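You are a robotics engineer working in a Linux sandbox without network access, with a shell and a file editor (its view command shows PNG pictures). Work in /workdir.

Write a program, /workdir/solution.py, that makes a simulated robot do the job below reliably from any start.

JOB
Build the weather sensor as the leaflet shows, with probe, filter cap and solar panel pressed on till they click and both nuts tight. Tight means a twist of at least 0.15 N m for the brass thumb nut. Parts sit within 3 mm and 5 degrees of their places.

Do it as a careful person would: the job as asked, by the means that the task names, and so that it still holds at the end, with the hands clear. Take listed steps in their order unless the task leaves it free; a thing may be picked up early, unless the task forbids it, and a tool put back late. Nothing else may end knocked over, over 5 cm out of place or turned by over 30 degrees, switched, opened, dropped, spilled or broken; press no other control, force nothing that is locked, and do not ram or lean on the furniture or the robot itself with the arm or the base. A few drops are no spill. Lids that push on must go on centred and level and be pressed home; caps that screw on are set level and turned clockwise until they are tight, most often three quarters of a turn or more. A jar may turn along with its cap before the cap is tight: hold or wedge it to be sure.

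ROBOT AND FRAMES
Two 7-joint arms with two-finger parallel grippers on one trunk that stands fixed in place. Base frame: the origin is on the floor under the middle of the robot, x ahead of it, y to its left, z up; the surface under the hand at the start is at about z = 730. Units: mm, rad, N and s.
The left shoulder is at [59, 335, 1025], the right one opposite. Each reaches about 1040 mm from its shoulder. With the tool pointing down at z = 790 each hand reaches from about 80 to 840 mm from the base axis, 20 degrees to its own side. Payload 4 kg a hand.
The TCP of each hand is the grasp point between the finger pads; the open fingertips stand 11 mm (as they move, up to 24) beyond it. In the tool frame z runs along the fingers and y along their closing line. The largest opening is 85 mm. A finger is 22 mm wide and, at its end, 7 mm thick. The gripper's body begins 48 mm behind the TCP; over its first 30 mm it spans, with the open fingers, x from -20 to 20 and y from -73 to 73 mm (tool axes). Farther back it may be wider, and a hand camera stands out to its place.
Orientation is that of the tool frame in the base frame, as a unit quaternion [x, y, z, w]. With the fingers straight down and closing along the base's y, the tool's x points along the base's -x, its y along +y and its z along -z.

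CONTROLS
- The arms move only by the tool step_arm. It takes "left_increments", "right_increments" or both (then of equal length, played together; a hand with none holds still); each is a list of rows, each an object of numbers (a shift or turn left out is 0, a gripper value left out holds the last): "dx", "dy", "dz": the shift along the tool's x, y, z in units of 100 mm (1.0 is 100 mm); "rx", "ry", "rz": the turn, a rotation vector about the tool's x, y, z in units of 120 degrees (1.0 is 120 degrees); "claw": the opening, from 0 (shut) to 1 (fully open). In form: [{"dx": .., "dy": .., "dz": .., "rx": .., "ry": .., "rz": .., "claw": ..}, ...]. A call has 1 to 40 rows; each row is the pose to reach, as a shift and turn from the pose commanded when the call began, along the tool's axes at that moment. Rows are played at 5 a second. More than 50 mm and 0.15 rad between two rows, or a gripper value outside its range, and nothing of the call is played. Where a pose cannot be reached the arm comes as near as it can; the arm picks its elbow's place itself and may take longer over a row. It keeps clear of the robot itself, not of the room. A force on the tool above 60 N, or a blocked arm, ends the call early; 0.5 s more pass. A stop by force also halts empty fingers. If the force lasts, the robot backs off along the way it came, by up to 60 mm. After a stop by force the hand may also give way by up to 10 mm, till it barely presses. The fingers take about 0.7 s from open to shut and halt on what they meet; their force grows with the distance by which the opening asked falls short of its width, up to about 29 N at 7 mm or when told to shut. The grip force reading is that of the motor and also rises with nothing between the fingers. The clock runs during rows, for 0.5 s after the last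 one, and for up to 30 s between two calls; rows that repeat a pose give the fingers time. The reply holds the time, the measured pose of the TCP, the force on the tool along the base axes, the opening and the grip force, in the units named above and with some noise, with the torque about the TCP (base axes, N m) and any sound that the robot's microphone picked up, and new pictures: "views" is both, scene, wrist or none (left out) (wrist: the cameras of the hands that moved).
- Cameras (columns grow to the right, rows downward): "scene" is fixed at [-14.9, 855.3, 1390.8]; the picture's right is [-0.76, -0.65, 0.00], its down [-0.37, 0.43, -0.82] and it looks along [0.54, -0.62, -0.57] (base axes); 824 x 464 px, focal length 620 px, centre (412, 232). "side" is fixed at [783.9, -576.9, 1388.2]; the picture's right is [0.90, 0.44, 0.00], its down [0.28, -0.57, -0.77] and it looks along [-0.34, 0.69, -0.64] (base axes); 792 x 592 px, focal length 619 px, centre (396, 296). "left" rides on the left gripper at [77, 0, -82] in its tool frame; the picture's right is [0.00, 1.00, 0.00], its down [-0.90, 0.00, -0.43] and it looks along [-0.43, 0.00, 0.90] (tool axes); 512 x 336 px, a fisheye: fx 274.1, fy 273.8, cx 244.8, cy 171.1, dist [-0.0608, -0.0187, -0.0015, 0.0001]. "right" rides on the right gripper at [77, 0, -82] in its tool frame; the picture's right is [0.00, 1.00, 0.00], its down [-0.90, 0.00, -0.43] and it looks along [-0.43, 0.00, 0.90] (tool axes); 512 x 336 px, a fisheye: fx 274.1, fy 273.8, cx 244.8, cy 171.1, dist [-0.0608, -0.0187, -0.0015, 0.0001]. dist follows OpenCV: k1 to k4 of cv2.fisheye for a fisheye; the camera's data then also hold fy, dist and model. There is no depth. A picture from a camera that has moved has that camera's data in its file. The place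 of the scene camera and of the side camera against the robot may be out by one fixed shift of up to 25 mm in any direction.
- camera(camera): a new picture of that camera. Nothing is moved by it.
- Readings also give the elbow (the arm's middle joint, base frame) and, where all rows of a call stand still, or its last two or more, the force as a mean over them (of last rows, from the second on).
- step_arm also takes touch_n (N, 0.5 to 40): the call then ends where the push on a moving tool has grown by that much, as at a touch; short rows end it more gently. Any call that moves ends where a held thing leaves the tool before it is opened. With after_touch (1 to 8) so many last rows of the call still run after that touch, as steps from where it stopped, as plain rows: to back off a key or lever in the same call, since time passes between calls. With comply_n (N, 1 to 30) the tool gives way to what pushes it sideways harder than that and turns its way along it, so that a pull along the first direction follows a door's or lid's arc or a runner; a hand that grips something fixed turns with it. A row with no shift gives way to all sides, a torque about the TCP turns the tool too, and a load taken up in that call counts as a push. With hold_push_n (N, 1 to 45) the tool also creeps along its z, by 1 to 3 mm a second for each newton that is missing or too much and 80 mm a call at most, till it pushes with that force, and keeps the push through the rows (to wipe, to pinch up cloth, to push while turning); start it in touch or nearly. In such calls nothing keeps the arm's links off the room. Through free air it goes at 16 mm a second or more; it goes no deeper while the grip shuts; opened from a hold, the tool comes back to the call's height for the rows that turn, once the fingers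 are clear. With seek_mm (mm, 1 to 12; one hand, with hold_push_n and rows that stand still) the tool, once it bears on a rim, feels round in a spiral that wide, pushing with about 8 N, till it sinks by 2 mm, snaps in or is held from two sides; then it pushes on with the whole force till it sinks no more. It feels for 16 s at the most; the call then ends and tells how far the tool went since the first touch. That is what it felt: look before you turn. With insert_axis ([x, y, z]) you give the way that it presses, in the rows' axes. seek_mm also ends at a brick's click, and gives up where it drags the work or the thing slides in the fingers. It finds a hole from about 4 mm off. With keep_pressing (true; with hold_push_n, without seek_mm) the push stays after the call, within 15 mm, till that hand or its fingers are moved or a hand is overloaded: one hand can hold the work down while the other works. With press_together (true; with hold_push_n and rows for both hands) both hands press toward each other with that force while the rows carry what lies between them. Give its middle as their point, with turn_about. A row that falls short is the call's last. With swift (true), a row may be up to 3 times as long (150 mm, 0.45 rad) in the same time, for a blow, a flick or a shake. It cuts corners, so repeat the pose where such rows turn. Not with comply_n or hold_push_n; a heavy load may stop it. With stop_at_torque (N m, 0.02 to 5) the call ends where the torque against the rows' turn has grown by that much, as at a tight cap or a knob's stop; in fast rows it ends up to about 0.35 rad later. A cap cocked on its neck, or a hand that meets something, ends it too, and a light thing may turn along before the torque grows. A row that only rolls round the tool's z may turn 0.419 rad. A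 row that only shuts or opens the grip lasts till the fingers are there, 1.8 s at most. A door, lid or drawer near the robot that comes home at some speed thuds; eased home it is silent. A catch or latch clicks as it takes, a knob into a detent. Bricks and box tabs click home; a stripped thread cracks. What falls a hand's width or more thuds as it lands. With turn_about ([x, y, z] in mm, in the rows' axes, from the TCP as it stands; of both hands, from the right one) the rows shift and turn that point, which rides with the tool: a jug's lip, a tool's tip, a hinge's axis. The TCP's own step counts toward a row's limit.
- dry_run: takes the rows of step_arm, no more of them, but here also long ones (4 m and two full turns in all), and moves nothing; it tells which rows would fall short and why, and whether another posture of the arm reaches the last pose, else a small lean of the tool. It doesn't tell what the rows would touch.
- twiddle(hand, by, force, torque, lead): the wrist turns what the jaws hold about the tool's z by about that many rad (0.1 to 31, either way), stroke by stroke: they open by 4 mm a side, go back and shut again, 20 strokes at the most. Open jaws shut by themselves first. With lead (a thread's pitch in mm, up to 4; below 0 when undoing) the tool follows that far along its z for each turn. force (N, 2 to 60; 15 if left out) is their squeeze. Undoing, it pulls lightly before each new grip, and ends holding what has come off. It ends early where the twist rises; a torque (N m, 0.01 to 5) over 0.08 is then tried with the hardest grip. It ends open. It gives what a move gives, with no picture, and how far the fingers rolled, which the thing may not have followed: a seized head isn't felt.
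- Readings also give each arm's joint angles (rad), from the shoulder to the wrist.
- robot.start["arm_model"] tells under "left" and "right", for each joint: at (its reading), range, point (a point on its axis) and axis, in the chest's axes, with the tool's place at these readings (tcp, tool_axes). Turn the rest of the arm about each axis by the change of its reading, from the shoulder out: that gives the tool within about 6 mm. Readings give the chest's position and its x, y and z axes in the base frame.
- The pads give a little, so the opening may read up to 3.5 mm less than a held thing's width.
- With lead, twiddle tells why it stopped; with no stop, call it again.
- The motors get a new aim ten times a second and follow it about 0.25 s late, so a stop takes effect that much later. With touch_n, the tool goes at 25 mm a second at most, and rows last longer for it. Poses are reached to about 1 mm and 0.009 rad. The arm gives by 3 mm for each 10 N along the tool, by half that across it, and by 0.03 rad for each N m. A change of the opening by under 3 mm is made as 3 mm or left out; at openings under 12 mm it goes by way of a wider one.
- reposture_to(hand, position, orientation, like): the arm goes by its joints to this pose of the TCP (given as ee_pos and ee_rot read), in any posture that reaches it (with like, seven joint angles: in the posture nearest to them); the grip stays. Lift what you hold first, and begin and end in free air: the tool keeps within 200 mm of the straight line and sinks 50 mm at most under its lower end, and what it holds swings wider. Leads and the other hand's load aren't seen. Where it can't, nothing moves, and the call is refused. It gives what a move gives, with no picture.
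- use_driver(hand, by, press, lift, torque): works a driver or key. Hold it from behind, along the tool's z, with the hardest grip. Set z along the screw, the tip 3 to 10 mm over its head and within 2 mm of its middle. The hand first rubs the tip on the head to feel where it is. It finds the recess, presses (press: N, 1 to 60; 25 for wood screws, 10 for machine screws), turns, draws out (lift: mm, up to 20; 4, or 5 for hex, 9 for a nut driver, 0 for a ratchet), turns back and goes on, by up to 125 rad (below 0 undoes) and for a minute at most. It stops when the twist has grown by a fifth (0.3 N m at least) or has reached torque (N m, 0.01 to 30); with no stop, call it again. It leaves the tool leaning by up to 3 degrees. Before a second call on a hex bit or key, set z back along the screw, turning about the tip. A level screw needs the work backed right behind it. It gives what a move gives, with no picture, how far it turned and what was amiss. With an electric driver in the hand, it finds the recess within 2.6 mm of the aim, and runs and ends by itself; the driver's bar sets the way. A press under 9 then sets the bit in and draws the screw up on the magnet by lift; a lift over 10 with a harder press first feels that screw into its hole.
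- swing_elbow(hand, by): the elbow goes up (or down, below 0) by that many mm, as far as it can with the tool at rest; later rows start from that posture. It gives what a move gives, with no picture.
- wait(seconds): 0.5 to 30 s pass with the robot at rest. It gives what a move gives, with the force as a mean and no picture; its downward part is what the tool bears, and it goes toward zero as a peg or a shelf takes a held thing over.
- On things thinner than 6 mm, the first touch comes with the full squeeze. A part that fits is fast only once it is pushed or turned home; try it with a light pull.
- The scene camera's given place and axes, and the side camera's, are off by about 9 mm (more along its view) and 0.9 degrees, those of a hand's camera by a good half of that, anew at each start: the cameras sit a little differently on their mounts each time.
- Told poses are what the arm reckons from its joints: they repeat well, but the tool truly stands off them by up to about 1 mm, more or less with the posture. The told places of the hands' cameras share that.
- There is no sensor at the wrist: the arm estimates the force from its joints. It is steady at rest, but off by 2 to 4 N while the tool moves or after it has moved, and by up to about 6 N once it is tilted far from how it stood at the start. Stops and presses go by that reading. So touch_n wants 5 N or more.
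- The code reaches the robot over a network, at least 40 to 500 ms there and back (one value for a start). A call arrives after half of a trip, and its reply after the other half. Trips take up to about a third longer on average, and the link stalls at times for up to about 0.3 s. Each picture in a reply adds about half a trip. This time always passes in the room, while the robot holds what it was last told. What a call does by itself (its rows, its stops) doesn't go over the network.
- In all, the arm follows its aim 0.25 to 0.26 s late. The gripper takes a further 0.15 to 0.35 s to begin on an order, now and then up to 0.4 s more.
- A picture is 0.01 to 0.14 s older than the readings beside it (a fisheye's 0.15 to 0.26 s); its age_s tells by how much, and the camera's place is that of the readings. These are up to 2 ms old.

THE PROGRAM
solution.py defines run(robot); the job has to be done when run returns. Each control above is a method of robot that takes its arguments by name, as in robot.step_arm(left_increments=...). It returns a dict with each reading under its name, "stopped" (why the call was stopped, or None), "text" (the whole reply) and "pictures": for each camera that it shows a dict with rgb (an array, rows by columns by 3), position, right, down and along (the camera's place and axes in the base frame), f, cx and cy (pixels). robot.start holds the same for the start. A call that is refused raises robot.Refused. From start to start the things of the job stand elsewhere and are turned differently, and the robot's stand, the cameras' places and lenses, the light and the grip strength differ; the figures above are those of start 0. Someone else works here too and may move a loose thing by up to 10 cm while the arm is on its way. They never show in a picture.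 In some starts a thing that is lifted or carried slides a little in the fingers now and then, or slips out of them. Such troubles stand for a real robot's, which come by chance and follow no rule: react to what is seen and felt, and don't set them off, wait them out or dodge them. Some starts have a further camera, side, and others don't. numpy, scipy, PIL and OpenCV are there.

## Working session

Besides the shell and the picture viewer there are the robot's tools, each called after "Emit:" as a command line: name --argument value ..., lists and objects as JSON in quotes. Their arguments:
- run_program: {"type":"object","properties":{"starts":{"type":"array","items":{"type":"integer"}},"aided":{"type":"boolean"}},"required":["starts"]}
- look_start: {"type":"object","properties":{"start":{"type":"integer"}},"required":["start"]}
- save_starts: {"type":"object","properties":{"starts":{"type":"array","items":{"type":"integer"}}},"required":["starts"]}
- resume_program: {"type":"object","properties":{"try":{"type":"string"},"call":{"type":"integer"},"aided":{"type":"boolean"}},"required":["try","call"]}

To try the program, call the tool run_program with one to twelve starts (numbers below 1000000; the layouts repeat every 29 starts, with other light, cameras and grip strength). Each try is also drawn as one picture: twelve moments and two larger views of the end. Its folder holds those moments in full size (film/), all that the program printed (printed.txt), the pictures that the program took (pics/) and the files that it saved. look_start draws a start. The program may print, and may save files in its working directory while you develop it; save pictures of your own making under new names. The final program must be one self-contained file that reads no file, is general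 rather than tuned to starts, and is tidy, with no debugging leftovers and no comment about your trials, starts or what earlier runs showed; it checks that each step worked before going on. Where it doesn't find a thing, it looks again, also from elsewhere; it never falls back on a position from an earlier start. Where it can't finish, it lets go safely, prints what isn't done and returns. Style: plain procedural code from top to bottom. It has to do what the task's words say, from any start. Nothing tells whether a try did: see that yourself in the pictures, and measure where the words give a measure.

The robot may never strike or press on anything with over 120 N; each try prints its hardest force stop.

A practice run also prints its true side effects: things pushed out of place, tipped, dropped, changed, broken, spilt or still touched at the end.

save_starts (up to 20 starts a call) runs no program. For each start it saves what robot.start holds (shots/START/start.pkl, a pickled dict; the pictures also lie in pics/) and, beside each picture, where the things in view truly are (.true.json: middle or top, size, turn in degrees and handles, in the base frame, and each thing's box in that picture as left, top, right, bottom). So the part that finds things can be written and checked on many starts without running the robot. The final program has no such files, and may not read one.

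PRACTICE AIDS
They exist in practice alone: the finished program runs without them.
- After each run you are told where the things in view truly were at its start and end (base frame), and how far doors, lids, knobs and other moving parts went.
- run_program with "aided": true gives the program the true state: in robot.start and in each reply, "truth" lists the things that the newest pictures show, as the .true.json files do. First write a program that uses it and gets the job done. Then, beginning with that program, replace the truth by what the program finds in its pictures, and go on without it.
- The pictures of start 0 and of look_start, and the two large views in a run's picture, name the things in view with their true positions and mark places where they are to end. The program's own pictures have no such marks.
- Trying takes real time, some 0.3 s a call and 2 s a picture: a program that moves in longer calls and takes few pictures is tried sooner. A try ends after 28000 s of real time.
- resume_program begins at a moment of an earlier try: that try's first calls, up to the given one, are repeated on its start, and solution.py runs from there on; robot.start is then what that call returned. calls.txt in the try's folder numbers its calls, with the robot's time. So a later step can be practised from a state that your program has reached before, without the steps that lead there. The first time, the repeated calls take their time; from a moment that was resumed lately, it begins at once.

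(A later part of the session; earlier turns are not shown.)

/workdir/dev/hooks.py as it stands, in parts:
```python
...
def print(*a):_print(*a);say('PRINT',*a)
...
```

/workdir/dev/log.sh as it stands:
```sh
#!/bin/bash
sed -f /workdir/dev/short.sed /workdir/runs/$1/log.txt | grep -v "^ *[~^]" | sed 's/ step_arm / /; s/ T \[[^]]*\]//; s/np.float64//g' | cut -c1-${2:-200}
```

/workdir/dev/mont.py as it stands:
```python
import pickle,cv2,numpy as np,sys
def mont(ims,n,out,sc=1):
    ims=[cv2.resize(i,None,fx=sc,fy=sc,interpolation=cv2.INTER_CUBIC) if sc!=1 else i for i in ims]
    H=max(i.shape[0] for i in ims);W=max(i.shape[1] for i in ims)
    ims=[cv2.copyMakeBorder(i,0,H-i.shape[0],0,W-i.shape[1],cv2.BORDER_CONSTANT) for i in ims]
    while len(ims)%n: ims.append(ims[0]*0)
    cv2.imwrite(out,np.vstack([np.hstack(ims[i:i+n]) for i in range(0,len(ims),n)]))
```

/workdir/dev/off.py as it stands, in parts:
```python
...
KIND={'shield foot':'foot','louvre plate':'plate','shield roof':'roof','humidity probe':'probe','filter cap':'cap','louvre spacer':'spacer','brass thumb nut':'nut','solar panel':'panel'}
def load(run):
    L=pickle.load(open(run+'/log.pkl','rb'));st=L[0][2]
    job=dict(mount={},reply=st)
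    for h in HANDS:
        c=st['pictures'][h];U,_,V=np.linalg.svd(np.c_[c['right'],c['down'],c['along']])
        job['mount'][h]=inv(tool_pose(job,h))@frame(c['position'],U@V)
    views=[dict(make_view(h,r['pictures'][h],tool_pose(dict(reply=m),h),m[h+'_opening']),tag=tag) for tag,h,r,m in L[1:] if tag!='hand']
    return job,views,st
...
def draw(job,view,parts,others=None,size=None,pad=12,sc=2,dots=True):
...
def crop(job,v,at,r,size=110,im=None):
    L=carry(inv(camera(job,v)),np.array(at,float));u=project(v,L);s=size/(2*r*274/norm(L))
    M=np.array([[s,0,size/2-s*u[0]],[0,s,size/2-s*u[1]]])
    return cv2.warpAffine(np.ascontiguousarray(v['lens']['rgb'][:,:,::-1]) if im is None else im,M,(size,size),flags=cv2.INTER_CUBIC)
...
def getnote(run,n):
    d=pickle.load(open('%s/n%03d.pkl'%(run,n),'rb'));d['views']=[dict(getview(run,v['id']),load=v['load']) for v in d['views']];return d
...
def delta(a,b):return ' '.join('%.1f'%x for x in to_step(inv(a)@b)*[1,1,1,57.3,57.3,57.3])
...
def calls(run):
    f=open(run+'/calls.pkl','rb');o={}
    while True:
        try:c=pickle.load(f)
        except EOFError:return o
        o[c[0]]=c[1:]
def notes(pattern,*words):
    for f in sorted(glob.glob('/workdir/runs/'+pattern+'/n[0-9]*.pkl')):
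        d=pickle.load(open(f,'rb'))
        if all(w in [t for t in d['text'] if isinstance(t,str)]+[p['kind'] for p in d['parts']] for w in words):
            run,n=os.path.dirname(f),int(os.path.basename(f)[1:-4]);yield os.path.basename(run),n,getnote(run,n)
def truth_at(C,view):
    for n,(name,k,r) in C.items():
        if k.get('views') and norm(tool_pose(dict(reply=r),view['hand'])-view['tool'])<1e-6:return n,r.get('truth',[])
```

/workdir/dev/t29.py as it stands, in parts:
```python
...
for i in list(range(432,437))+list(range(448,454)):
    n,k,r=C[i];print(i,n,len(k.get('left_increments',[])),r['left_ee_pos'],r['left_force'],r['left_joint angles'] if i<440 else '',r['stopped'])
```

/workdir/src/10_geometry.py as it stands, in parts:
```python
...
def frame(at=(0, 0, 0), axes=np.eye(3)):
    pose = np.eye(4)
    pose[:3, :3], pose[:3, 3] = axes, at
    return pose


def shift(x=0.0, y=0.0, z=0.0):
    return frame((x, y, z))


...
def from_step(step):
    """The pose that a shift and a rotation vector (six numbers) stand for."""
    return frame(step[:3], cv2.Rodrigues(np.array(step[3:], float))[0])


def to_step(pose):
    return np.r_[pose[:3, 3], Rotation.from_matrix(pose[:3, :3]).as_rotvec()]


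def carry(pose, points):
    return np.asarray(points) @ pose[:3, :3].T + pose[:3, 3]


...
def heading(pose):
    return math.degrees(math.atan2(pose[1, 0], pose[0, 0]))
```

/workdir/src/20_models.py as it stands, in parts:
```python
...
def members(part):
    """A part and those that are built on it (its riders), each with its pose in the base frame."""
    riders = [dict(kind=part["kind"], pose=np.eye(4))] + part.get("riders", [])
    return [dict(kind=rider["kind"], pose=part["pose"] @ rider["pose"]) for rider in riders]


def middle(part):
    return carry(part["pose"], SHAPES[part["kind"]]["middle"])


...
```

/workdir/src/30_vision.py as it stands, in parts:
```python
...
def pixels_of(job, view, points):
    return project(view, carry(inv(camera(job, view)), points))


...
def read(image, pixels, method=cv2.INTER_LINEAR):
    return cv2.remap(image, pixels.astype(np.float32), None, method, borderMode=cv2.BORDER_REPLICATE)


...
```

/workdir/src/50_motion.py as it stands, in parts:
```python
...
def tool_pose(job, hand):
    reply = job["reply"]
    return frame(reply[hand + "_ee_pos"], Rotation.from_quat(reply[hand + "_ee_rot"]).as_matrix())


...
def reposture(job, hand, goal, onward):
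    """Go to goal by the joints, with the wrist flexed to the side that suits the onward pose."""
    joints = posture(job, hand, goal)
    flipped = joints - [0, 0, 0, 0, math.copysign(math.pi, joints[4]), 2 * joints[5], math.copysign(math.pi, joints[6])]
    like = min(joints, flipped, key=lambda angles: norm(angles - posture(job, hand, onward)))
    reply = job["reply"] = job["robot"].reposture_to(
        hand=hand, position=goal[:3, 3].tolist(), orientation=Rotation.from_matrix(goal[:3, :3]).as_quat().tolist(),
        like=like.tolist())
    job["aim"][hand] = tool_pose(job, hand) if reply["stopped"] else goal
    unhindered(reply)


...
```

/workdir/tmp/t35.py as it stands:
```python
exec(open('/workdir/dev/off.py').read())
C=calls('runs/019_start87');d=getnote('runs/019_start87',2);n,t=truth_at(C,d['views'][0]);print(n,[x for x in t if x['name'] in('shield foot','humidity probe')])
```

View /workdir/tmp/a.png

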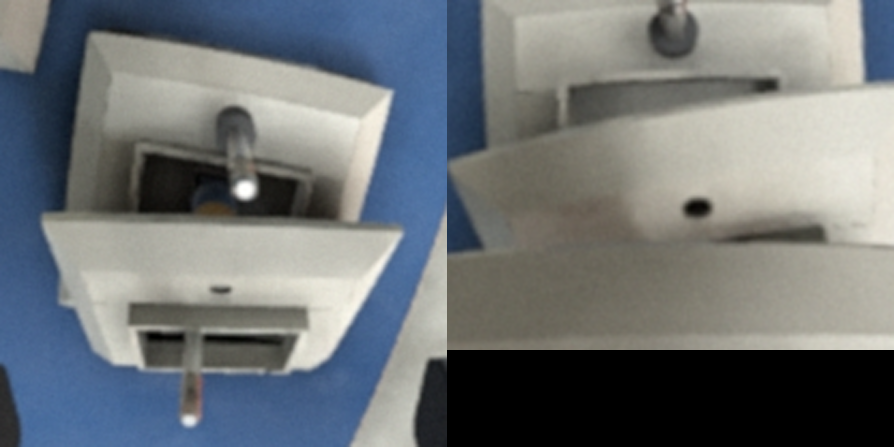

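```bash
cd /workdir && cat > dev/step.sh <<'E'
#!/bin/bash
r=$1; shift
for s in "$@"; do /workdir/dev/log.sh $r 120 | sed -n "/^STEP $s /,/^STEP $((s+1)) /p" | head -n -1 | grep -v "STOP r[0-9]* touch" | awk '/^ tap/{last=$0;n++;next}{if(n)print last" (#"n")";n=0;print}'; done
E
chmod +x dev/step.sh; dev/step.sh 019_start87 3 4 6 9 | grep -v "^ down\|PLAN"; dev/step.sh 019_start103 4 | grep -v "^ down\|PLAN"
```

```text
STEP 3 spacer call 117 t 273.4 real 423
 inspect spacer 0.65 0 0.4 0 0 0 0 n23
 grasp 12.9 0.1 0.1 -0.3 -0.1 -0.2 -0.1
 grip 0.46 -0.3 0.5 0 0 0 0 n24
 foot 0.55 1 -1.1 -0.6 0 0 0 0.1 n25
 tips True 0.64 0.7 0.7 0 0 0 0.3
 tap [0. 0.] False -5.1 (#1)
 foot 0.56 1 -0.2 -0.7 0 0 0 -0.3 n26
 tips True 0.60 0.4 0.3 0 0 0 -0.1
 on seat 0.44 0 -0.3 -1.0 0.1 0 0 n27
STEP 4 spacer call 134 t 301.9 real 460
 inspect spacer 0.53 0 -0.6 0 0 0 0 n28
 grasp 12.9 -0.3 0.3 0.1 -0.1 0.1 0
 grip 0.64 -0.6 0.4 0 0 0 0 n29
 foot 0.58 1 -0.6 -0.3 0.1 0 0 0.1 n30
 tips True 0.70 0.1 1.0 0 0 0 0.1
 tap [-0.4 0.8] True -1.3 (#7)
 grip 0.63 0 0.1 0 0 -0.1 0 n31
 foot 0.59 1 0 -0.7 0 0 0 -0.1 n32
 tips True 0.61 0.3 0.5 0 0 0 -0.2
 grip 0.61 0.1 0 0 0 0 0 n33
 foot 0.58 1 -0.4 -0.8 0 0 0 0.2 n34
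 tips False 0.50 0.4 0.2 0 0 0 -0.3
 tap [-0.4 0.8] False -4.7 (#7)
 foot 0.61 1 0 -0.3 0 0 0 -0.1 n35
 tips True 0.66 0 0.7 0 0 0 0.2
 on seat 0.64 0.2 0.6 -1.4 0 0.1 0 n36
STEP 6 spacer call 190 t 411.1 real 622
 inspect spacer 0.66 0.1 0.1 0 0 0 0 n42
 grasp 12.9 -0.1 0.1 -0.3 0.2 0.2 0.3
 grip 0.57 -0.1 0.4 0 0 -0.1 0 n43
 foot 0.50 2 -1.8 -1.1 0 0 0 -0.1 n44
 tips False 0.79 1.5 0.4 0 0 0 -0.7
 tap [-0.4 0.8] False -0.1 (#7)
 grip 0.61 0 0.1 0 0 -0.1 0 n45
 foot 0.54 2 0.3 0.3 0 0 0 0.1 n46
 tips False 0.75 1.0 0.1 0 0 0 -0.2
 grip 0.61 0 -0.1 0 0 -0.1 0 n47
 foot 0.62 1 0 0 0 0 0 0 n48
 tips False 0.31 -1.0 -0.6 0 0 0 -0.7
 tap [0. 0.] False -5.6 (#1)
 foot 0.61 1 0 0 0 0 0 0.1 n49
 tips False 0.80 0.9 0.3 0 0 0 -0.4
 on seat 0.65 0.1 0.3 0.3 0.5 0.3 0 n50
STEP 9 spacer call 270 t 560.1 real 879
 inspect spacer 0.67 -0.2 -0.1 0 0 0 0 n65
 grasp 12.4 0.2 -0.3 0.3 -0.1 -0.2 0.3
 grip 0.71 -0.7 0.4 0 0 0 0 n66
 foot 0.37 2 -0.2 -0.2 0 0 0 0.2 n67
 tips False 0.76 -0.4 -0.1 0 0 0 -0.1
 tap [-0.4 0.8] False -0.6 (#7)
 grip 0.69 -0.1 0 0 0 0 0 n68
 foot 0.44 2 -0.5 -0.3 0 0 0 0.1 n69
 tips False 0.82 0.1 0.2 0 0 0 -0.4
 grip 0.70 0 0 0 0 0 0 n70
 foot 0.50 2 -0.2 -0.2 0 0 0 -0.2 n71
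 tips False 0.30 1.5 -1.0 0 0 0 0
 tap [-0. -1.8] False -0.9 (#19)
PRINT Trying again: the spacer does not go on.
 set down False -0.1 -0.2 0.8 -0.1 0.1 0
 inspect spacer 0.61 0.6 -0.1 0 0 0 0 n72
 grasp 12.9 -0.1 0.2 0.3 0 -0.1 0
 grip 0.60 -0.6 0.3 0 0 -0.1 0 n73
 foot 0.57 1 -0.3 0 0 0 0 0 n74
 tips False 0.60 0.6 0.9 0 0 0 0.1
 grip 0.66 -0.1 0.1 0 0 -0.1 0 n75
 foot 0.61 1 -0.1 -0.3 0.1 0 0 0 n76
 tips False 0.34 -1.0 -0.3 0 0 0 -1.1
 tap [-0.4 0.8] False -0.8 (#7)
 grip 0.55 0 0 0 0 -0.1 0 n77
 foot 0.63 1 0.1 0.1 0 0 0 0 n78
 tips False 0.57 0.7 0.9 0 0 0 0.1
 grip 0.63 0 0 0 0 -0.1 0 n79
 foot 0.62 1 -0.3 0.1 0 0 0 -0.1 n80
 tips False 0.28 -0.7 -0.9 0 0 0 -0.1
 tap [-0. -1.8] False -1.7 (#19)
PRINT Trying again: the spacer does not go on.
 set down False -0.1 -0.1 0.5 0 0.2 0
 inspect spacer 0.62 0.5 -0.2 0 0 0 0 n81
 grasp 12.9 0.3 0.3 0.1 0 0 0
 grip 0.53 -0.6 0.4 0 0 -0.1 0 n82
 foot 0.60 1 0.4 -0.2 0 0 0 0.1 n83
 tips False 0.59 0.6 0.9 0 0 0 0.1
 grip 0.61 0 0 0 0 0 0 n84
 foot 0.62 1 -0.1 0.2 0 0 0 0 n85
 tips False 0.35 -1.3 -0.6 0 0 0 -0.7
 tap [-0.4 0.8] False -1.2 (#7)
 grip 0.51 0.1 0.1 0 0 0 0 n86
 foot 0.64 1 0 0 0 0 0 0 n87
 tips False 0.52 0.9 0.4 0 0 0 -0.7
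 grip 0.63 -0.1 0 0 0 -0.1 0 n88
 foot 0.63 1 0.1 -0.1 0 0 0 0 n89
 tips False 0.32 -1.4 -0.5 0 0 0 -0.9
 tap [-0.9 0. ] False -3.7 (#3)
 foot 0.59 1 0 0.4 0 0 0 0.3 n90
 tips False 0.64 0.4 -0.3 0 0 0 -1.2
 on seat 0.59 -0.5 0.1 0.3 0.1 0.6 0 n91
STEP 4 spacer call 212 t 519.9 real 748
 inspect spacer 0.77 -0.3 -0.1 0 0 0 0 n37
 grasp 12.9 -0.2 -0.5 0.3 0 -0.1 -0.1
 grip 0.73 -0.2 0.4 0 0 0 0 n38
 foot 0.69 1 0.4 0 0 0 0 0.1 n39
 tips True 0.84 0 0.3 0 0 0 0.1
 tap [-0.4 0.8] False -1.4 (#7)
 grip 0.71 0 0 0 0 0 0 n40
 foot 0.71 1 -0.1 -0.1 0 0 0 -0.1 n41
 tips True 0.76 -0.1 0.2 0 0 0 0.1
 grip 0.70 0 0 0 0 0 0 n42
 foot 0.71 1 0.3 -0.3 0 0 0 0 n43
 tips False 0.80 0.1 0.1 0 0 0 -0.2
 tap [-0. -1.8] False -1.4 (#19)
PRINT Trying again: the spacer does not go on.
 set down False 0.1 -0.2 0.8 -0.1 -0.1 0
 inspect spacer 0.75 -0.3 0.3 0 0 0 0 n44
 grasp 12.2 0.2 0.1 0.4 0 -0.1 0.2
 grip 0.77 -0.4 0.4 0 0 0 0 n45
 foot 0.71 1 -0.3 0.1 0.1 0 0 0 n46
 tips True 0.79 0 0.1 0 0 0 0
 grip 0.76 0 0 0 0 0 0 n47
 foot 0.71 1 0 -0.1 0 0 0 0 n48
 tips False 0.71 0.2 0.6 0 0 0 0.7
 tap [0. 0.] False -4.8 (#1)
 foot 0.69 1 0.1 -0.5 0 0 0 0 n49
 tips True 0.74 0.2 0.2 0 0 0 0
 on seat 0.67 0.2 -0.4 -0.8 0.1 0.1 0 n50
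```

```bash
cd /workdir && cat > tmp/t36.py <<'E'
exec(open('/workdir/dev/off.py').read())
ims=[]
for run,ns in (('runs/019_start87',(29,33,66,70,75,79)),('runs/019_start103',(38,42,47))):
    C=calls(run)
    for n in ns:
        g,f=getnote(run,n),getnote(run,n+1);v=f['views'][0];p=g['parts'][0];foot=f['parts'][0]
        at=carry(p['pose'],(0,0,-3));S=230
        im=draw(f,dict(v,load=None),[p,dict(foot,riders=[])],[p]+members(foot)[1:],sc=4)
        u=(pixels_of(f,v,at)*4).astype(int);ims.append(im[max(0,u[1]-S//2):u[1]+S//2,u[0]-80:u[0]+80].copy());cv2.putText(ims[-1],str(n),(0,12),0,.5,(0,0,255))
        k,t=truth_at(C,v)
        sp=min([x for x in t if 'spacer' in x['name']],key=lambda x:norm(x['centre']-middle(p)));ft=[x for x in t if 'foot' in x['name']]
        print(n,k,'spacer',middle(p).round(1),sp['centre'],sp['tilt'],'foot',foot['pose'][:2,3].round(1),round(heading(foot['pose']),1),ft and (ft[0]['centre'],ft[0]['yaw']),'tool x',v['tool'][:2,0].round(2),'roll',C[k][2]['left_joint angles'][6])
mont(ims,9,'tmp/a.png')
E
python tmp/t36.py
```

```text
29 144 spacer [562.9 169.5 876.3] [564.0, 169.0, 877.0] 1 foot [563.8 134.7] 89.9 ([564.0, 135.0, 794.0], -90.0) tool x [ 0.71 -0.71] roll 0.475
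33 157 spacer [563.3 168.9 861.8] [564.0, 169.0, 863.0] 1 foot [563.8 134.7] 89.9 ([564.0, 135.0, 794.0], -90.0) tool x [ 0.7  -0.71] roll 0.475
66 280 spacer [562.4 100.8 876.2] [563.0, 101.0, 877.0] 0 foot [563.8 134.9] 90.0 ([564.0, 135.0, 794.0], -90.0) tool x [ 0.86 -0.5 ] roll 0.106
70 293 spacer [563.9 100.8 862.4] [565.0, 101.0, 863.0] 0 foot [564.3 134.2] 89.9 ([564.0, 135.0, 794.0], -90.0) tool x [ 0.86 -0.5 ] roll 0.105
75 333 spacer [563.6 100.1 862.3] [564.0, 100.0, 863.0] 1 foot [564.6 133.8] 89.9 ([564.0, 135.0, 794.0], -90.0) tool x [ 0.71 -0.71] roll 0.342
79 346 spacer [563.8  99.6 861.9] [565.0, 100.0, 863.0] 1 foot [564.4 133.7] 89.8 ([564.0, 135.0, 794.0], -90.0) tool x [ 0.71 -0.71] roll 0.337
38 222 spacer [562.8 118.2 876.8] [564.0, 118.0, 878.0] 0 foot [563.6  84.8] 90.2 ([564.0, 85.0, 794.0], -90.0) tool x [ 0.71 -0.71] roll 0.382
42 235 spacer [563.1 119.1 861.8] [564.0, 119.0, 863.0] 0 foot [563.4  85. ] 90.1 ([564.0, 85.0, 794.0], -90.0) tool x [ 0.71 -0.71] roll 0.377
47 275 spacer [563.4 118.7 862.6] [564.0, 118.0, 863.0] 1 foot [563.3  84.7] 90.2 ([564.0, 85.0, 794.0], -90.0) tool x [ 0.71 -0.7 ] roll 0.387
```

View /workdir/tmp/a.png

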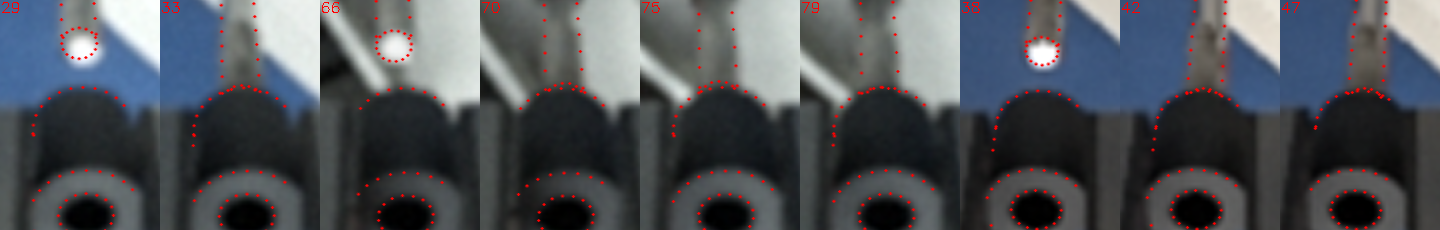

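```bash
cd /workdir && grep "SCAN spacer" runs/018_start78/log.txt | cut -c1-100; cat > dev/tapxy.py <<'E'
exec(open('/workdir/dev/off.py').read())
C=calls('runs/'+sys.argv[1]);a,b=int(sys.argv[2]),int(sys.argv[3]);h='left'
T0=tool_pose(dict(reply=C[a][2]),h)
for n in range(a,b+1):
    name,k,r=C[n];T=tool_pose(dict(reply=r),h);rows=k.get(h+'_increments',[{}])
    print(n,len(rows),'S' if r['stopped'] else ' ','cmd %5.1f %5.1f %5.1f'%tuple(100*rows[-1].get(x,0) for x in('dx','dy','dz')),'at',delta(T0,T),'F',(np.array(r[h+'_force'])@T0[:3,:3]).round(0))
E
python dev/tapxy.py 019_start103 223 256
```

```text
  SCAN spacer x+ -4.1(0,2,-2) T-0.9(-1,1,-1)
  SCAN spacer x- -4.9(0,1,-3) -4.8(1,0,-3) -4.2(0,1,-3) -1.3(-3,2,-6)
  SCAN spacer y+ -3.8(-1,1,-3) -3.4(0,0,-2) -3.6(-1,1,-2) -4.1(2,-1,-1)
  SCAN spacer y- T-2.0(2,-0,-4)
  SCAN spacer x+ -4.9(-3,0,-1) T-1.2(-2,-0,-1)
  SCAN spacer x- -4.5(1,1,-5) -4.7(-1,1,-3) -4.6(-1,0,-2) T-1.8(-1,1,-4)
  SCAN spacer y+ -4.3(-1,-0,-1) -4.5(-2,-0,-1) -4.4(-4,1,-2) T-1.2(-2,-2,-3)
  SCAN spacer y- T-2.0(-0,0,-2)
223 3   cmd  -0.3  -0.7  16.3 at 0.0 -0.0 0.0 0.0 -0.0 0.0 F [0. 0. 1.]
224 2   cmd   0.5   0.5  -0.7 at 1.1 0.2 -1.0 -0.4 0.3 0.0 F [-0.  1.  1.]
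225 2   cmd  -0.6   0.3   0.3 at -0.0 0.8 -0.5 -0.2 0.2 0.4 F [-0.  0.  1.]
226 9   cmd   0.4  -0.4   8.8 at 0.5 0.4 5.1 -0.1 0.2 0.4 F [-2.  1. -4.]
227 9 S cmd   0.9   0.0   0.0 at 1.9 0.5 4.6 -0.1 -0.1 0.4 F [-1.  2. -0.]
228 9   cmd  -1.8   0.0   0.0 at -0.2 0.8 4.2 -0.1 -0.1 0.4 F [-1.  1.  0.]
229 9   cmd   0.5  -0.8   0.0 at 0.4 -0.7 4.1 -0.1 -0.1 0.4 F [ 1. -0.  2.]
230 9   cmd   0.9   1.6  -0.0 at 1.6 1.7 4.3 -0.1 -0.1 0.4 F [-0.  0. -0.]
231 9   cmd   0.0  -1.6   0.0 at 1.2 -0.5 4.5 -0.1 -0.1 0.4 F [0. 1. 0.]
232 9   cmd  -0.9   1.6   0.0 at 0.5 1.1 4.7 -0.1 -0.1 0.4 F [ 1.  1. -0.]
233 2   cmd  -0.2  -0.0 -39.7 at 0.0 1.2 -35.9 -0.1 -0.1 0.4 F [2. 1. 1.]
234 3   cmd   0.4  -0.8  19.2 at 0.2 0.4 -16.3 -0.1 -0.1 0.4 F [0. 1. 1.]
235 5   cmd   0.1   0.2  14.0 at 0.3 0.2 -1.9 -0.1 -0.1 0.4 F [-0.  1.  1.]
236 2   cmd   0.2   0.0   1.2 at 0.6 1.0 -0.4 -0.1 -0.1 -0.1 F [-0.  0.  1.]
237 2   cmd   0.0  -0.7  -0.3 at 0.7 -0.4 -0.7 -0.1 -0.1 0.5 F [-1.  0.  1.]
238 2   cmd  -0.1   0.7   0.0 at 0.8 0.8 -1.5 -0.1 -0.1 0.5 F [-0.  0.  0.]
239 9 S cmd   0.2  -0.8   9.8 at 0.9 -0.1 4.5 0.2 0.1 0.4 F [0. 1. 1.]
240 9 S cmd   1.0  -0.3   3.6 at 2.3 -0.5 4.3 0.2 0.1 0.4 F [-1.  0. -0.]
241 9   cmd  -0.9  -0.3   3.4 at 1.4 -1.2 4.4 0.2 0.2 -0.2 F [-1.  1. -6.]
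242 9   cmd   0.5  -0.8  -0.0 at 2.0 -1.2 4.4 0.2 0.2 -0.2 F [-1.  0. -6.]
243 9   cmd   0.9   1.6   0.0 at 2.7 0.0 4.3 0.2 0.2 -0.2 F [-1.  1. -5.]
244 9   cmd   0.0  -1.6  -0.0 at 2.9 -1.4 4.5 0.2 0.2 -0.2 F [-1.  1. -5.]
245 9   cmd  -0.9   1.6  -0.0 at 1.9 -0.3 4.6 0.2 0.2 -0.2 F [-1.  1. -4.]
246 9 S cmd   2.3  -0.8   0.0 at 4.3 -0.2 4.4 0.2 0.2 -0.2 F [ 1.  1. -1.]
247 9   cmd  -3.6   0.0  -0.0 at 0.4 -0.8 4.3 0.2 0.2 -0.2 F [1. 1. 0.]
248 9   cmd   3.4   0.9   0.0 at 4.0 0.5 4.6 0.2 0.2 -0.2 F [ 0.  1. -1.]
249 9   cmd  -3.1   0.0  -0.0 at 1.1 0.6 4.7 0.2 0.2 -0.2 F [-0.  0.  1.]
250 9   cmd   0.0  -1.8  -0.0 at 0.7 -1.9 4.2 0.2 0.2 -0.2 F [-0.  0. -1.]
251 9   cmd   3.1   0.0   0.0 at 3.6 -1.9 4.3 0.1 0.2 -0.1 F [-0.  0. -1.]
252 9   cmd  -2.5  -0.7  -0.0 at 1.3 -2.5 4.4 0.2 0.2 -0.2 F [ 1. -0. -0.]
253 9   cmd   1.8   3.1  -0.0 at 2.9 1.0 4.6 0.2 0.2 -0.2 F [-0. -1. -0.]
254 9   cmd   0.0  -3.1   0.0 at 3.3 -2.4 4.3 0.2 0.2 -0.2 F [-0.  0.  1.]
255 9   cmd  -1.8   3.1   0.0 at 1.2 0.9 4.3 0.2 0.2 -0.2 F [ 0. -1.  1.]
256 9   cmd   0.9   0.2  -0.0 at 2.2 0.9 4.4 0.2 0.2 -0.2 F [ 1. -1. -1.]
```

```bash
cd /workdir && cat > tmp/t37.py <<'E'
exec(open('/workdir/dev/off.py').read())
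R=[]
for run in sorted(glob.glob('runs/019*')):
    C=calls(run);aim=None;E=[];h='left'
    for n,(name,k,r) in C.items():
        if name=='reposture_to':
            aim=frame(k['position'],Rotation.from_quat(k['orientation']).as_matrix()) if k['hand']==h and not r['stopped'] else None;E=[];continue
        rows=k.get(h+'_increments')
        if aim is None or not rows:continue
        aim=aim@from_step(np.array([rows[-1].get(x,0) for x in('dx','dy','dz','rx','ry','rz')])*np.repeat([100,math.radians(120)],3))
        e=to_step(inv(aim)@tool_pose(dict(reply=r),h)@shift(z=30))*[1,1,1,57.3,57.3,57.3]
        istap=k.get('touch_n') in(6,15) and len(rows) in(9,12) and abs(rows[1]['dz']-rows[0]['dz']-0.01)<1e-3
        if istap:
            R.append((e[[0,1,5]],E[0][[0,1,5]],E[-1][[0,1,5]],np.mean(E,0)[[0,1,5]],len(E)));aim=None
        E.append(e)
        if r['stopped']:aim=None
t,a,b,m=[np.array([x[i] for x in R]) for i in range(4)]
rms=lambda x:np.sqrt((x**2).mean(0)).round(2)
print(len(R),'mean',t.mean(0).round(2),'raw',rms(t),'std',t.std(0).round(2),'-hover',rms(t-a),'-last',rms(t-b),'-mean',rms(t-m),'-half',rms(t-m/2),'hover',rms(a),'last',rms(b))
E
python tmp/t37.py; python - <<'E'
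import pickle
f=open('/workdir/runs/019_start103/calls.pkl','rb')
while True:
    c=pickle.load(f)
    if c[0]==227:print(c[3]['stopped'],'||',c[3]['text'][:300]);break
E
```

```text
88 mean [-0.06 -0.04  0.02] raw [0.37 0.36 0.16] std [0.37 0.36 0.16] -hover [0.46 0.44 0.24] -last [0.38 0.39 0.19] -mean [0.36 0.37 0.18] -half [0.35 0.35 0.16] hover [0.27 0.25 0.17] last [0.34 0.32 0.15]
stopped in row 9 (left hand): the force on the tool changed by as much as was asked; the commanded pose now lies on the row's line, as far along as the tool got || time: 544.1
left_ee_pos: [564.4, 118.1, 879.0]
left_ee_rot: [0.924, -0.382, -0.002, -0.001]
left_force: [-2.2, -0.4, 0.3]
left_wrist_torque: [0.2, -0.24, 0.14]
left_opening: 12.9
left_grip_force: 33.0
left_joint angles: [0.389, 0.712, -0.014, 1.374, 0.012, 1.059, 0.379]
left_elbow: [316.0, 230.9, 13
```

```bash
cd /workdir && cat > tmp/t38.py <<'E'
exec(open('/workdir/dev/off.py').read())
from collections import defaultdict
S=defaultdict(list)
for run in sorted(glob.glob('runs/019*')+glob.glob('runs/018_start78')):
    C=calls(run);first=True;st=run.split('start')[1]
    for f in sorted(glob.glob(run+'/n[0-9]*.pkl')):
        d=pickle.load(open(f,'rb'));w=d['text'][0]
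        if w not in('inspect','grip','foot'):continue
        h,_,T,o=pickle.load(open('%s/v%03d.pkl'%(run,d['views'][-1]['id']),'rb'));p=d['parts'][0]
        if h!='left' or T[2,2]>-0.99:continue
        k,t=truth_at(C,dict(hand=h,tool=T));t=[x for x in t if KIND.get(x['name'])==p['kind'] and norm(x['centre']-middle(p))<4]
        if w=='inspect':first=True
        if not t:continue
        e=(t[0]['centre']-middle(p))@T[:3,:3]
        if w=='grip':
            if not first:continue
            first=False;c=np.array([float(x) for x in d['text'][2].split()[:3]])
            for key in(p['kind'],st):S['pre',key].append(e+c);S['corr',key].append(c)
        for key in(p['kind'],st):S[w,key].append(e)
for key in sorted({k[1] for k in S}):
    print('%-7s'%key,' | '.join('%s %2d '%(w,len(S[w,key]))+' '.join('%4.1f'%x for x in np.mean(S[w,key],0))+' ±%.1f'%np.std(S[w,key],0)[0] for w in('inspect','pre','corr','grip','foot') if S[w,key]))
E
python tmp/t38.py
```

```text
103     inspect 19  0.4 -0.1 -0.0 ±0.4 | pre 17  0.4 -0.1 -0.0 ±0.5 | corr 17 -0.1  0.4 -0.1 ±0.4 | grip 17  0.5 -0.5  0.0 ±0.5 | foot 48 -0.1 -0.4 -0.1 ±0.6
113     inspect  7 -0.0 -0.2 -0.0 ±0.2 | pre  6  0.1  0.0  1.5 ±0.4 | corr  6 -0.2  0.4  1.7 ±0.6 | grip  6  0.3 -0.4 -0.1 ±0.4 | foot 13 -0.3 -0.4 -0.2 ±0.3
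78      inspect 42  0.2 -0.3 -0.2 ±0.4 | pre 24  0.0 -0.3 -0.3 ±0.4 | corr 24 -0.1  0.2  0.0 ±0.3 | grip 24  0.1 -0.5 -0.3 ±0.4 | foot 51 -0.2 -0.3 -0.7 ±0.5
87      inspect 17  0.3 -0.3 -0.2 ±0.3 | pre 17  0.2 -0.1 -0.4 ±0.3 | corr 17 -0.4  0.4  0.0 ±0.4 | grip 17  0.6 -0.5 -0.4 ±0.3 | foot 54 -0.3 -0.3 -0.2 ±0.5
89      inspect 15  0.1 -0.1 -0.1 ±0.3 | pre 15  0.2  0.1 -0.1 ±0.4 | corr 15 -0.3  0.3 -0.0 ±0.2 | grip 15  0.4 -0.2 -0.1 ±0.5 | foot 41 -0.5 -0.1 -0.1 ±0.7
95      inspect 16  0.3 -0.1 -0.2 ±0.3 | pre 15  0.1  0.0 -0.0 ±0.4 | corr 15 -0.2  0.3  0.0 ±0.3 | grip 15  0.3 -0.3 -0.1 ±0.5 | foot 38  0.0 -0.2 -0.5 ±0.5
97      inspect 15  0.1 -0.5 -0.2 ±0.2 | pre 15  0.0 -0.1  0.1 ±0.4 | corr 15 -0.0  0.3 -0.0 ±0.4 | grip 15  0.1 -0.4  0.1 ±0.4 | foot 35 -0.1 -0.6 -0.5 ±0.7
cap     inspect  7  0.6 -0.4 -0.4 ±0.3 | pre  7  0.2  0.0 -0.8 ±0.4 | corr  7 -0.2  0.4 -0.4 ±0.4 | grip  7  0.5 -0.4 -0.4 ±0.5
foot    foot 280 -0.2 -0.3 -0.3 ±0.6
nut     inspect 31  0.2 -0.3 -0.2 ±0.4 | pre 13  0.2 -0.1 -0.1 ±0.5 | corr 13 -0.1  0.2  0.0 ±0.3 | grip 13  0.2 -0.3 -0.1 ±0.4
panel   inspect  5  0.1 -0.5 -0.2 ±0.5 | pre  5  0.4 -0.2  0.0 ±0.5 | corr  5  0.2  0.3  0.1 ±0.4 | grip  5  0.3 -0.5 -0.1 ±0.5
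plate   inspect 21  0.2 -0.1  0.2 ±0.3 | pre 20  0.1  0.1  1.1 ±0.3 | corr 20  0.1  0.4  0.6 ±0.3 | grip 20  0.1 -0.3  0.5 ±0.3
probe   inspect 19  0.3 -0.3 -0.1 ±0.4 | pre 17  0.1 -0.1 -0.2 ±0.2 | corr 17 -0.1  0.3  0.0 ±0.2 | grip 17  0.2 -0.4 -0.2 ±0.2
roof    inspect  6  0.1 -0.2 -0.4 ±0.5 | pre  6 -0.1  0.1  0.2 ±0.4 | corr  6  0.0  0.3 -0.1 ±0.2 | grip  6 -0.1 -0.2  0.3 ±0.4
spacer  inspect 42  0.2 -0.3 -0.2 ±0.2 | pre 41  0.1 -0.2 -0.5 ±0.4 | corr 41 -0.5  0.4  0.0 ±0.3 | grip 41  0.6 -0.5 -0.5 ±0.4
```

```bash
cd /workdir && cat > tmp/t39.py <<'E'
exec(open('/workdir/dev/off.py').read())
ims=[];last=None
for run,n,d in notes('01[89]*','probe'):
    w=d['text'][0]
    if w not in('inspect','grip'):continue
    if run!=last:C=calls('runs/'+run);last=run;print('\n',run,end=' ');cnt=0
    p=d['parts'][0];v=d['views'][-1];k,t=truth_at(C,v);t=[x for x in t if 'probe' in x['name']]
    if not t or p['pose'][2,2]<0.9:continue
    print('%s%+.0f'%(w[0],(t[0]['yaw']-heading(p['pose'])+90)%180-90)+('/t%d'%t[0]['tilt'] if t[0]['tilt'] else ''),end=' ')
    cnt+=1
    if cnt<=2:ims.append(crop(d,v,carry(p['pose'],(0,0,18)),22,110))
mont(ims,10,'tmp/a.png')
E
python tmp/t39.py; echo; dev/step.sh 019_start89 0 | grep -v "^ down\|PLAN\|foot"
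```

```text
 018_start58 i+3 g+1 i-0 g-2 i-1 g-2 i+0 g-1 i+1 g-1 i+1 g-0 i+1 g-2 i-1 g-2/t1 i+0 g+0 
 018_start69 i+0 g-1 i-1 g-1 i-5 g+2 i+0 g+0 i-3 g-2/t1 i-4 g-2/t1 i-1 g-0 i-1 g-1 i-1 g-0 g+1 
 018_start78 i-0 g+4 i+0 g-1 i-0 g-1 i+0 g-1/t1 i+0 g+0 i+6 g-1 i+0 g+1 i-1 g-2/t1 i-0 g+1 g+1 
 018_start86 i-0 i+1 g+0 i+2 g+81 i+76 i-8 i-5 g-90 i-2 i+2 g+83 i-5 i+2 g+6/t1 i-5 i+1 g+1 i-2 g+79 i-15 i-15 i+1 g+81 
 019_start103 i+2 i-0 g+0 g+0 g+0 i+0 g+1 
 019_start113 i+1 g-1 
 019_start87 i+6 g-0 
 019_start89 i-1 g-2 g-0/t3 g+0/t6 i+0 g-0 
 019_start95 i-6 g-2 
 019_start97 i+2 g+0/t1 
STEP 0 probe call 40 t 91.4 real 221
 inspect probe 0.49 -0.2 -0.1 0 0 0 3.4 n1
 grasp 15.6 -0.2 0 -0.2 0.2 -0.3 0
 grip 0.49 -0.2 0.4 0 0 -0.2 -0.1 n2
 tap [-0.4 0.8] False -0.1 (#7)
 grip 0.36 0.1 -0.1 0 0 -0.2 0.8 n5
 tap [-0.4 0.8] False -1.0 (#7)
 grip 0.50 0.8 -0.1 -0.6 0.1 -6.9 0 n8
PRINT Trying again: the probe sits askew between the fingers.
 set down True 0.2 0.1 -0.7 0 0 0.2
 inspect probe 0.49 -0.2 -0.2 0 0 0 -0.5 n9
 grasp 15.6 -0.2 0 -0.2 0.1 -0.2 0
 grip 0.48 -0.2 0.4 0 0.1 -0.2 -0.9 n10
 tap [-0.4 0.8] False -7.8 (#7)
 pressed 18 0.8
 ! 113 t300.9 heard: snap F [-8.7, 5.7, 26.0] op 15.6
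 pressed 27 -0.4
 on seat 0.51 0.1 0.1 -0.1 0.5 -0.2 0.2 n14
```

View /workdir/tmp/a.png

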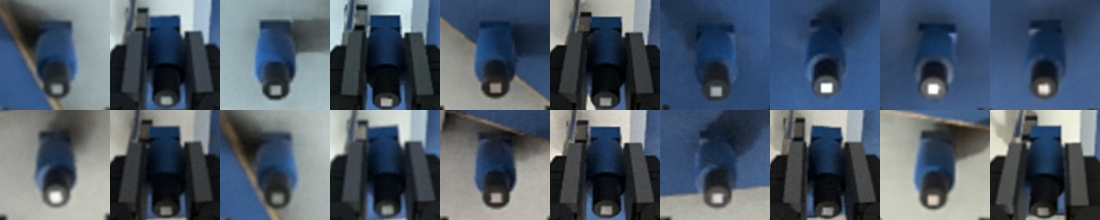

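```bash
cd /workdir && cat > tmp/t40.py <<'E'
exec(open('/workdir/dev/off.py').read())
ims=[];C=calls('runs/018_start86')
for run,n,d in notes('018_start86','probe','grip'):
    p=d['parts'][0];v=d['views'][-1];k,t=truth_at(C,v);t=[x for x in t if 'probe' in x['name']]
    e=(t[0]['yaw']-heading(p['pose'])+90)%180-90
    im=crop(d,v,carry(p['pose'],(0,0,18)),30,170);cv2.putText(im,'%d %.0f'%(n,e),(0,12),0,.5,(0,0,255));ims.append(im)
mont(ims,7,'tmp/a.png')
E
python tmp/t40.py
```

```text
(no output)
```

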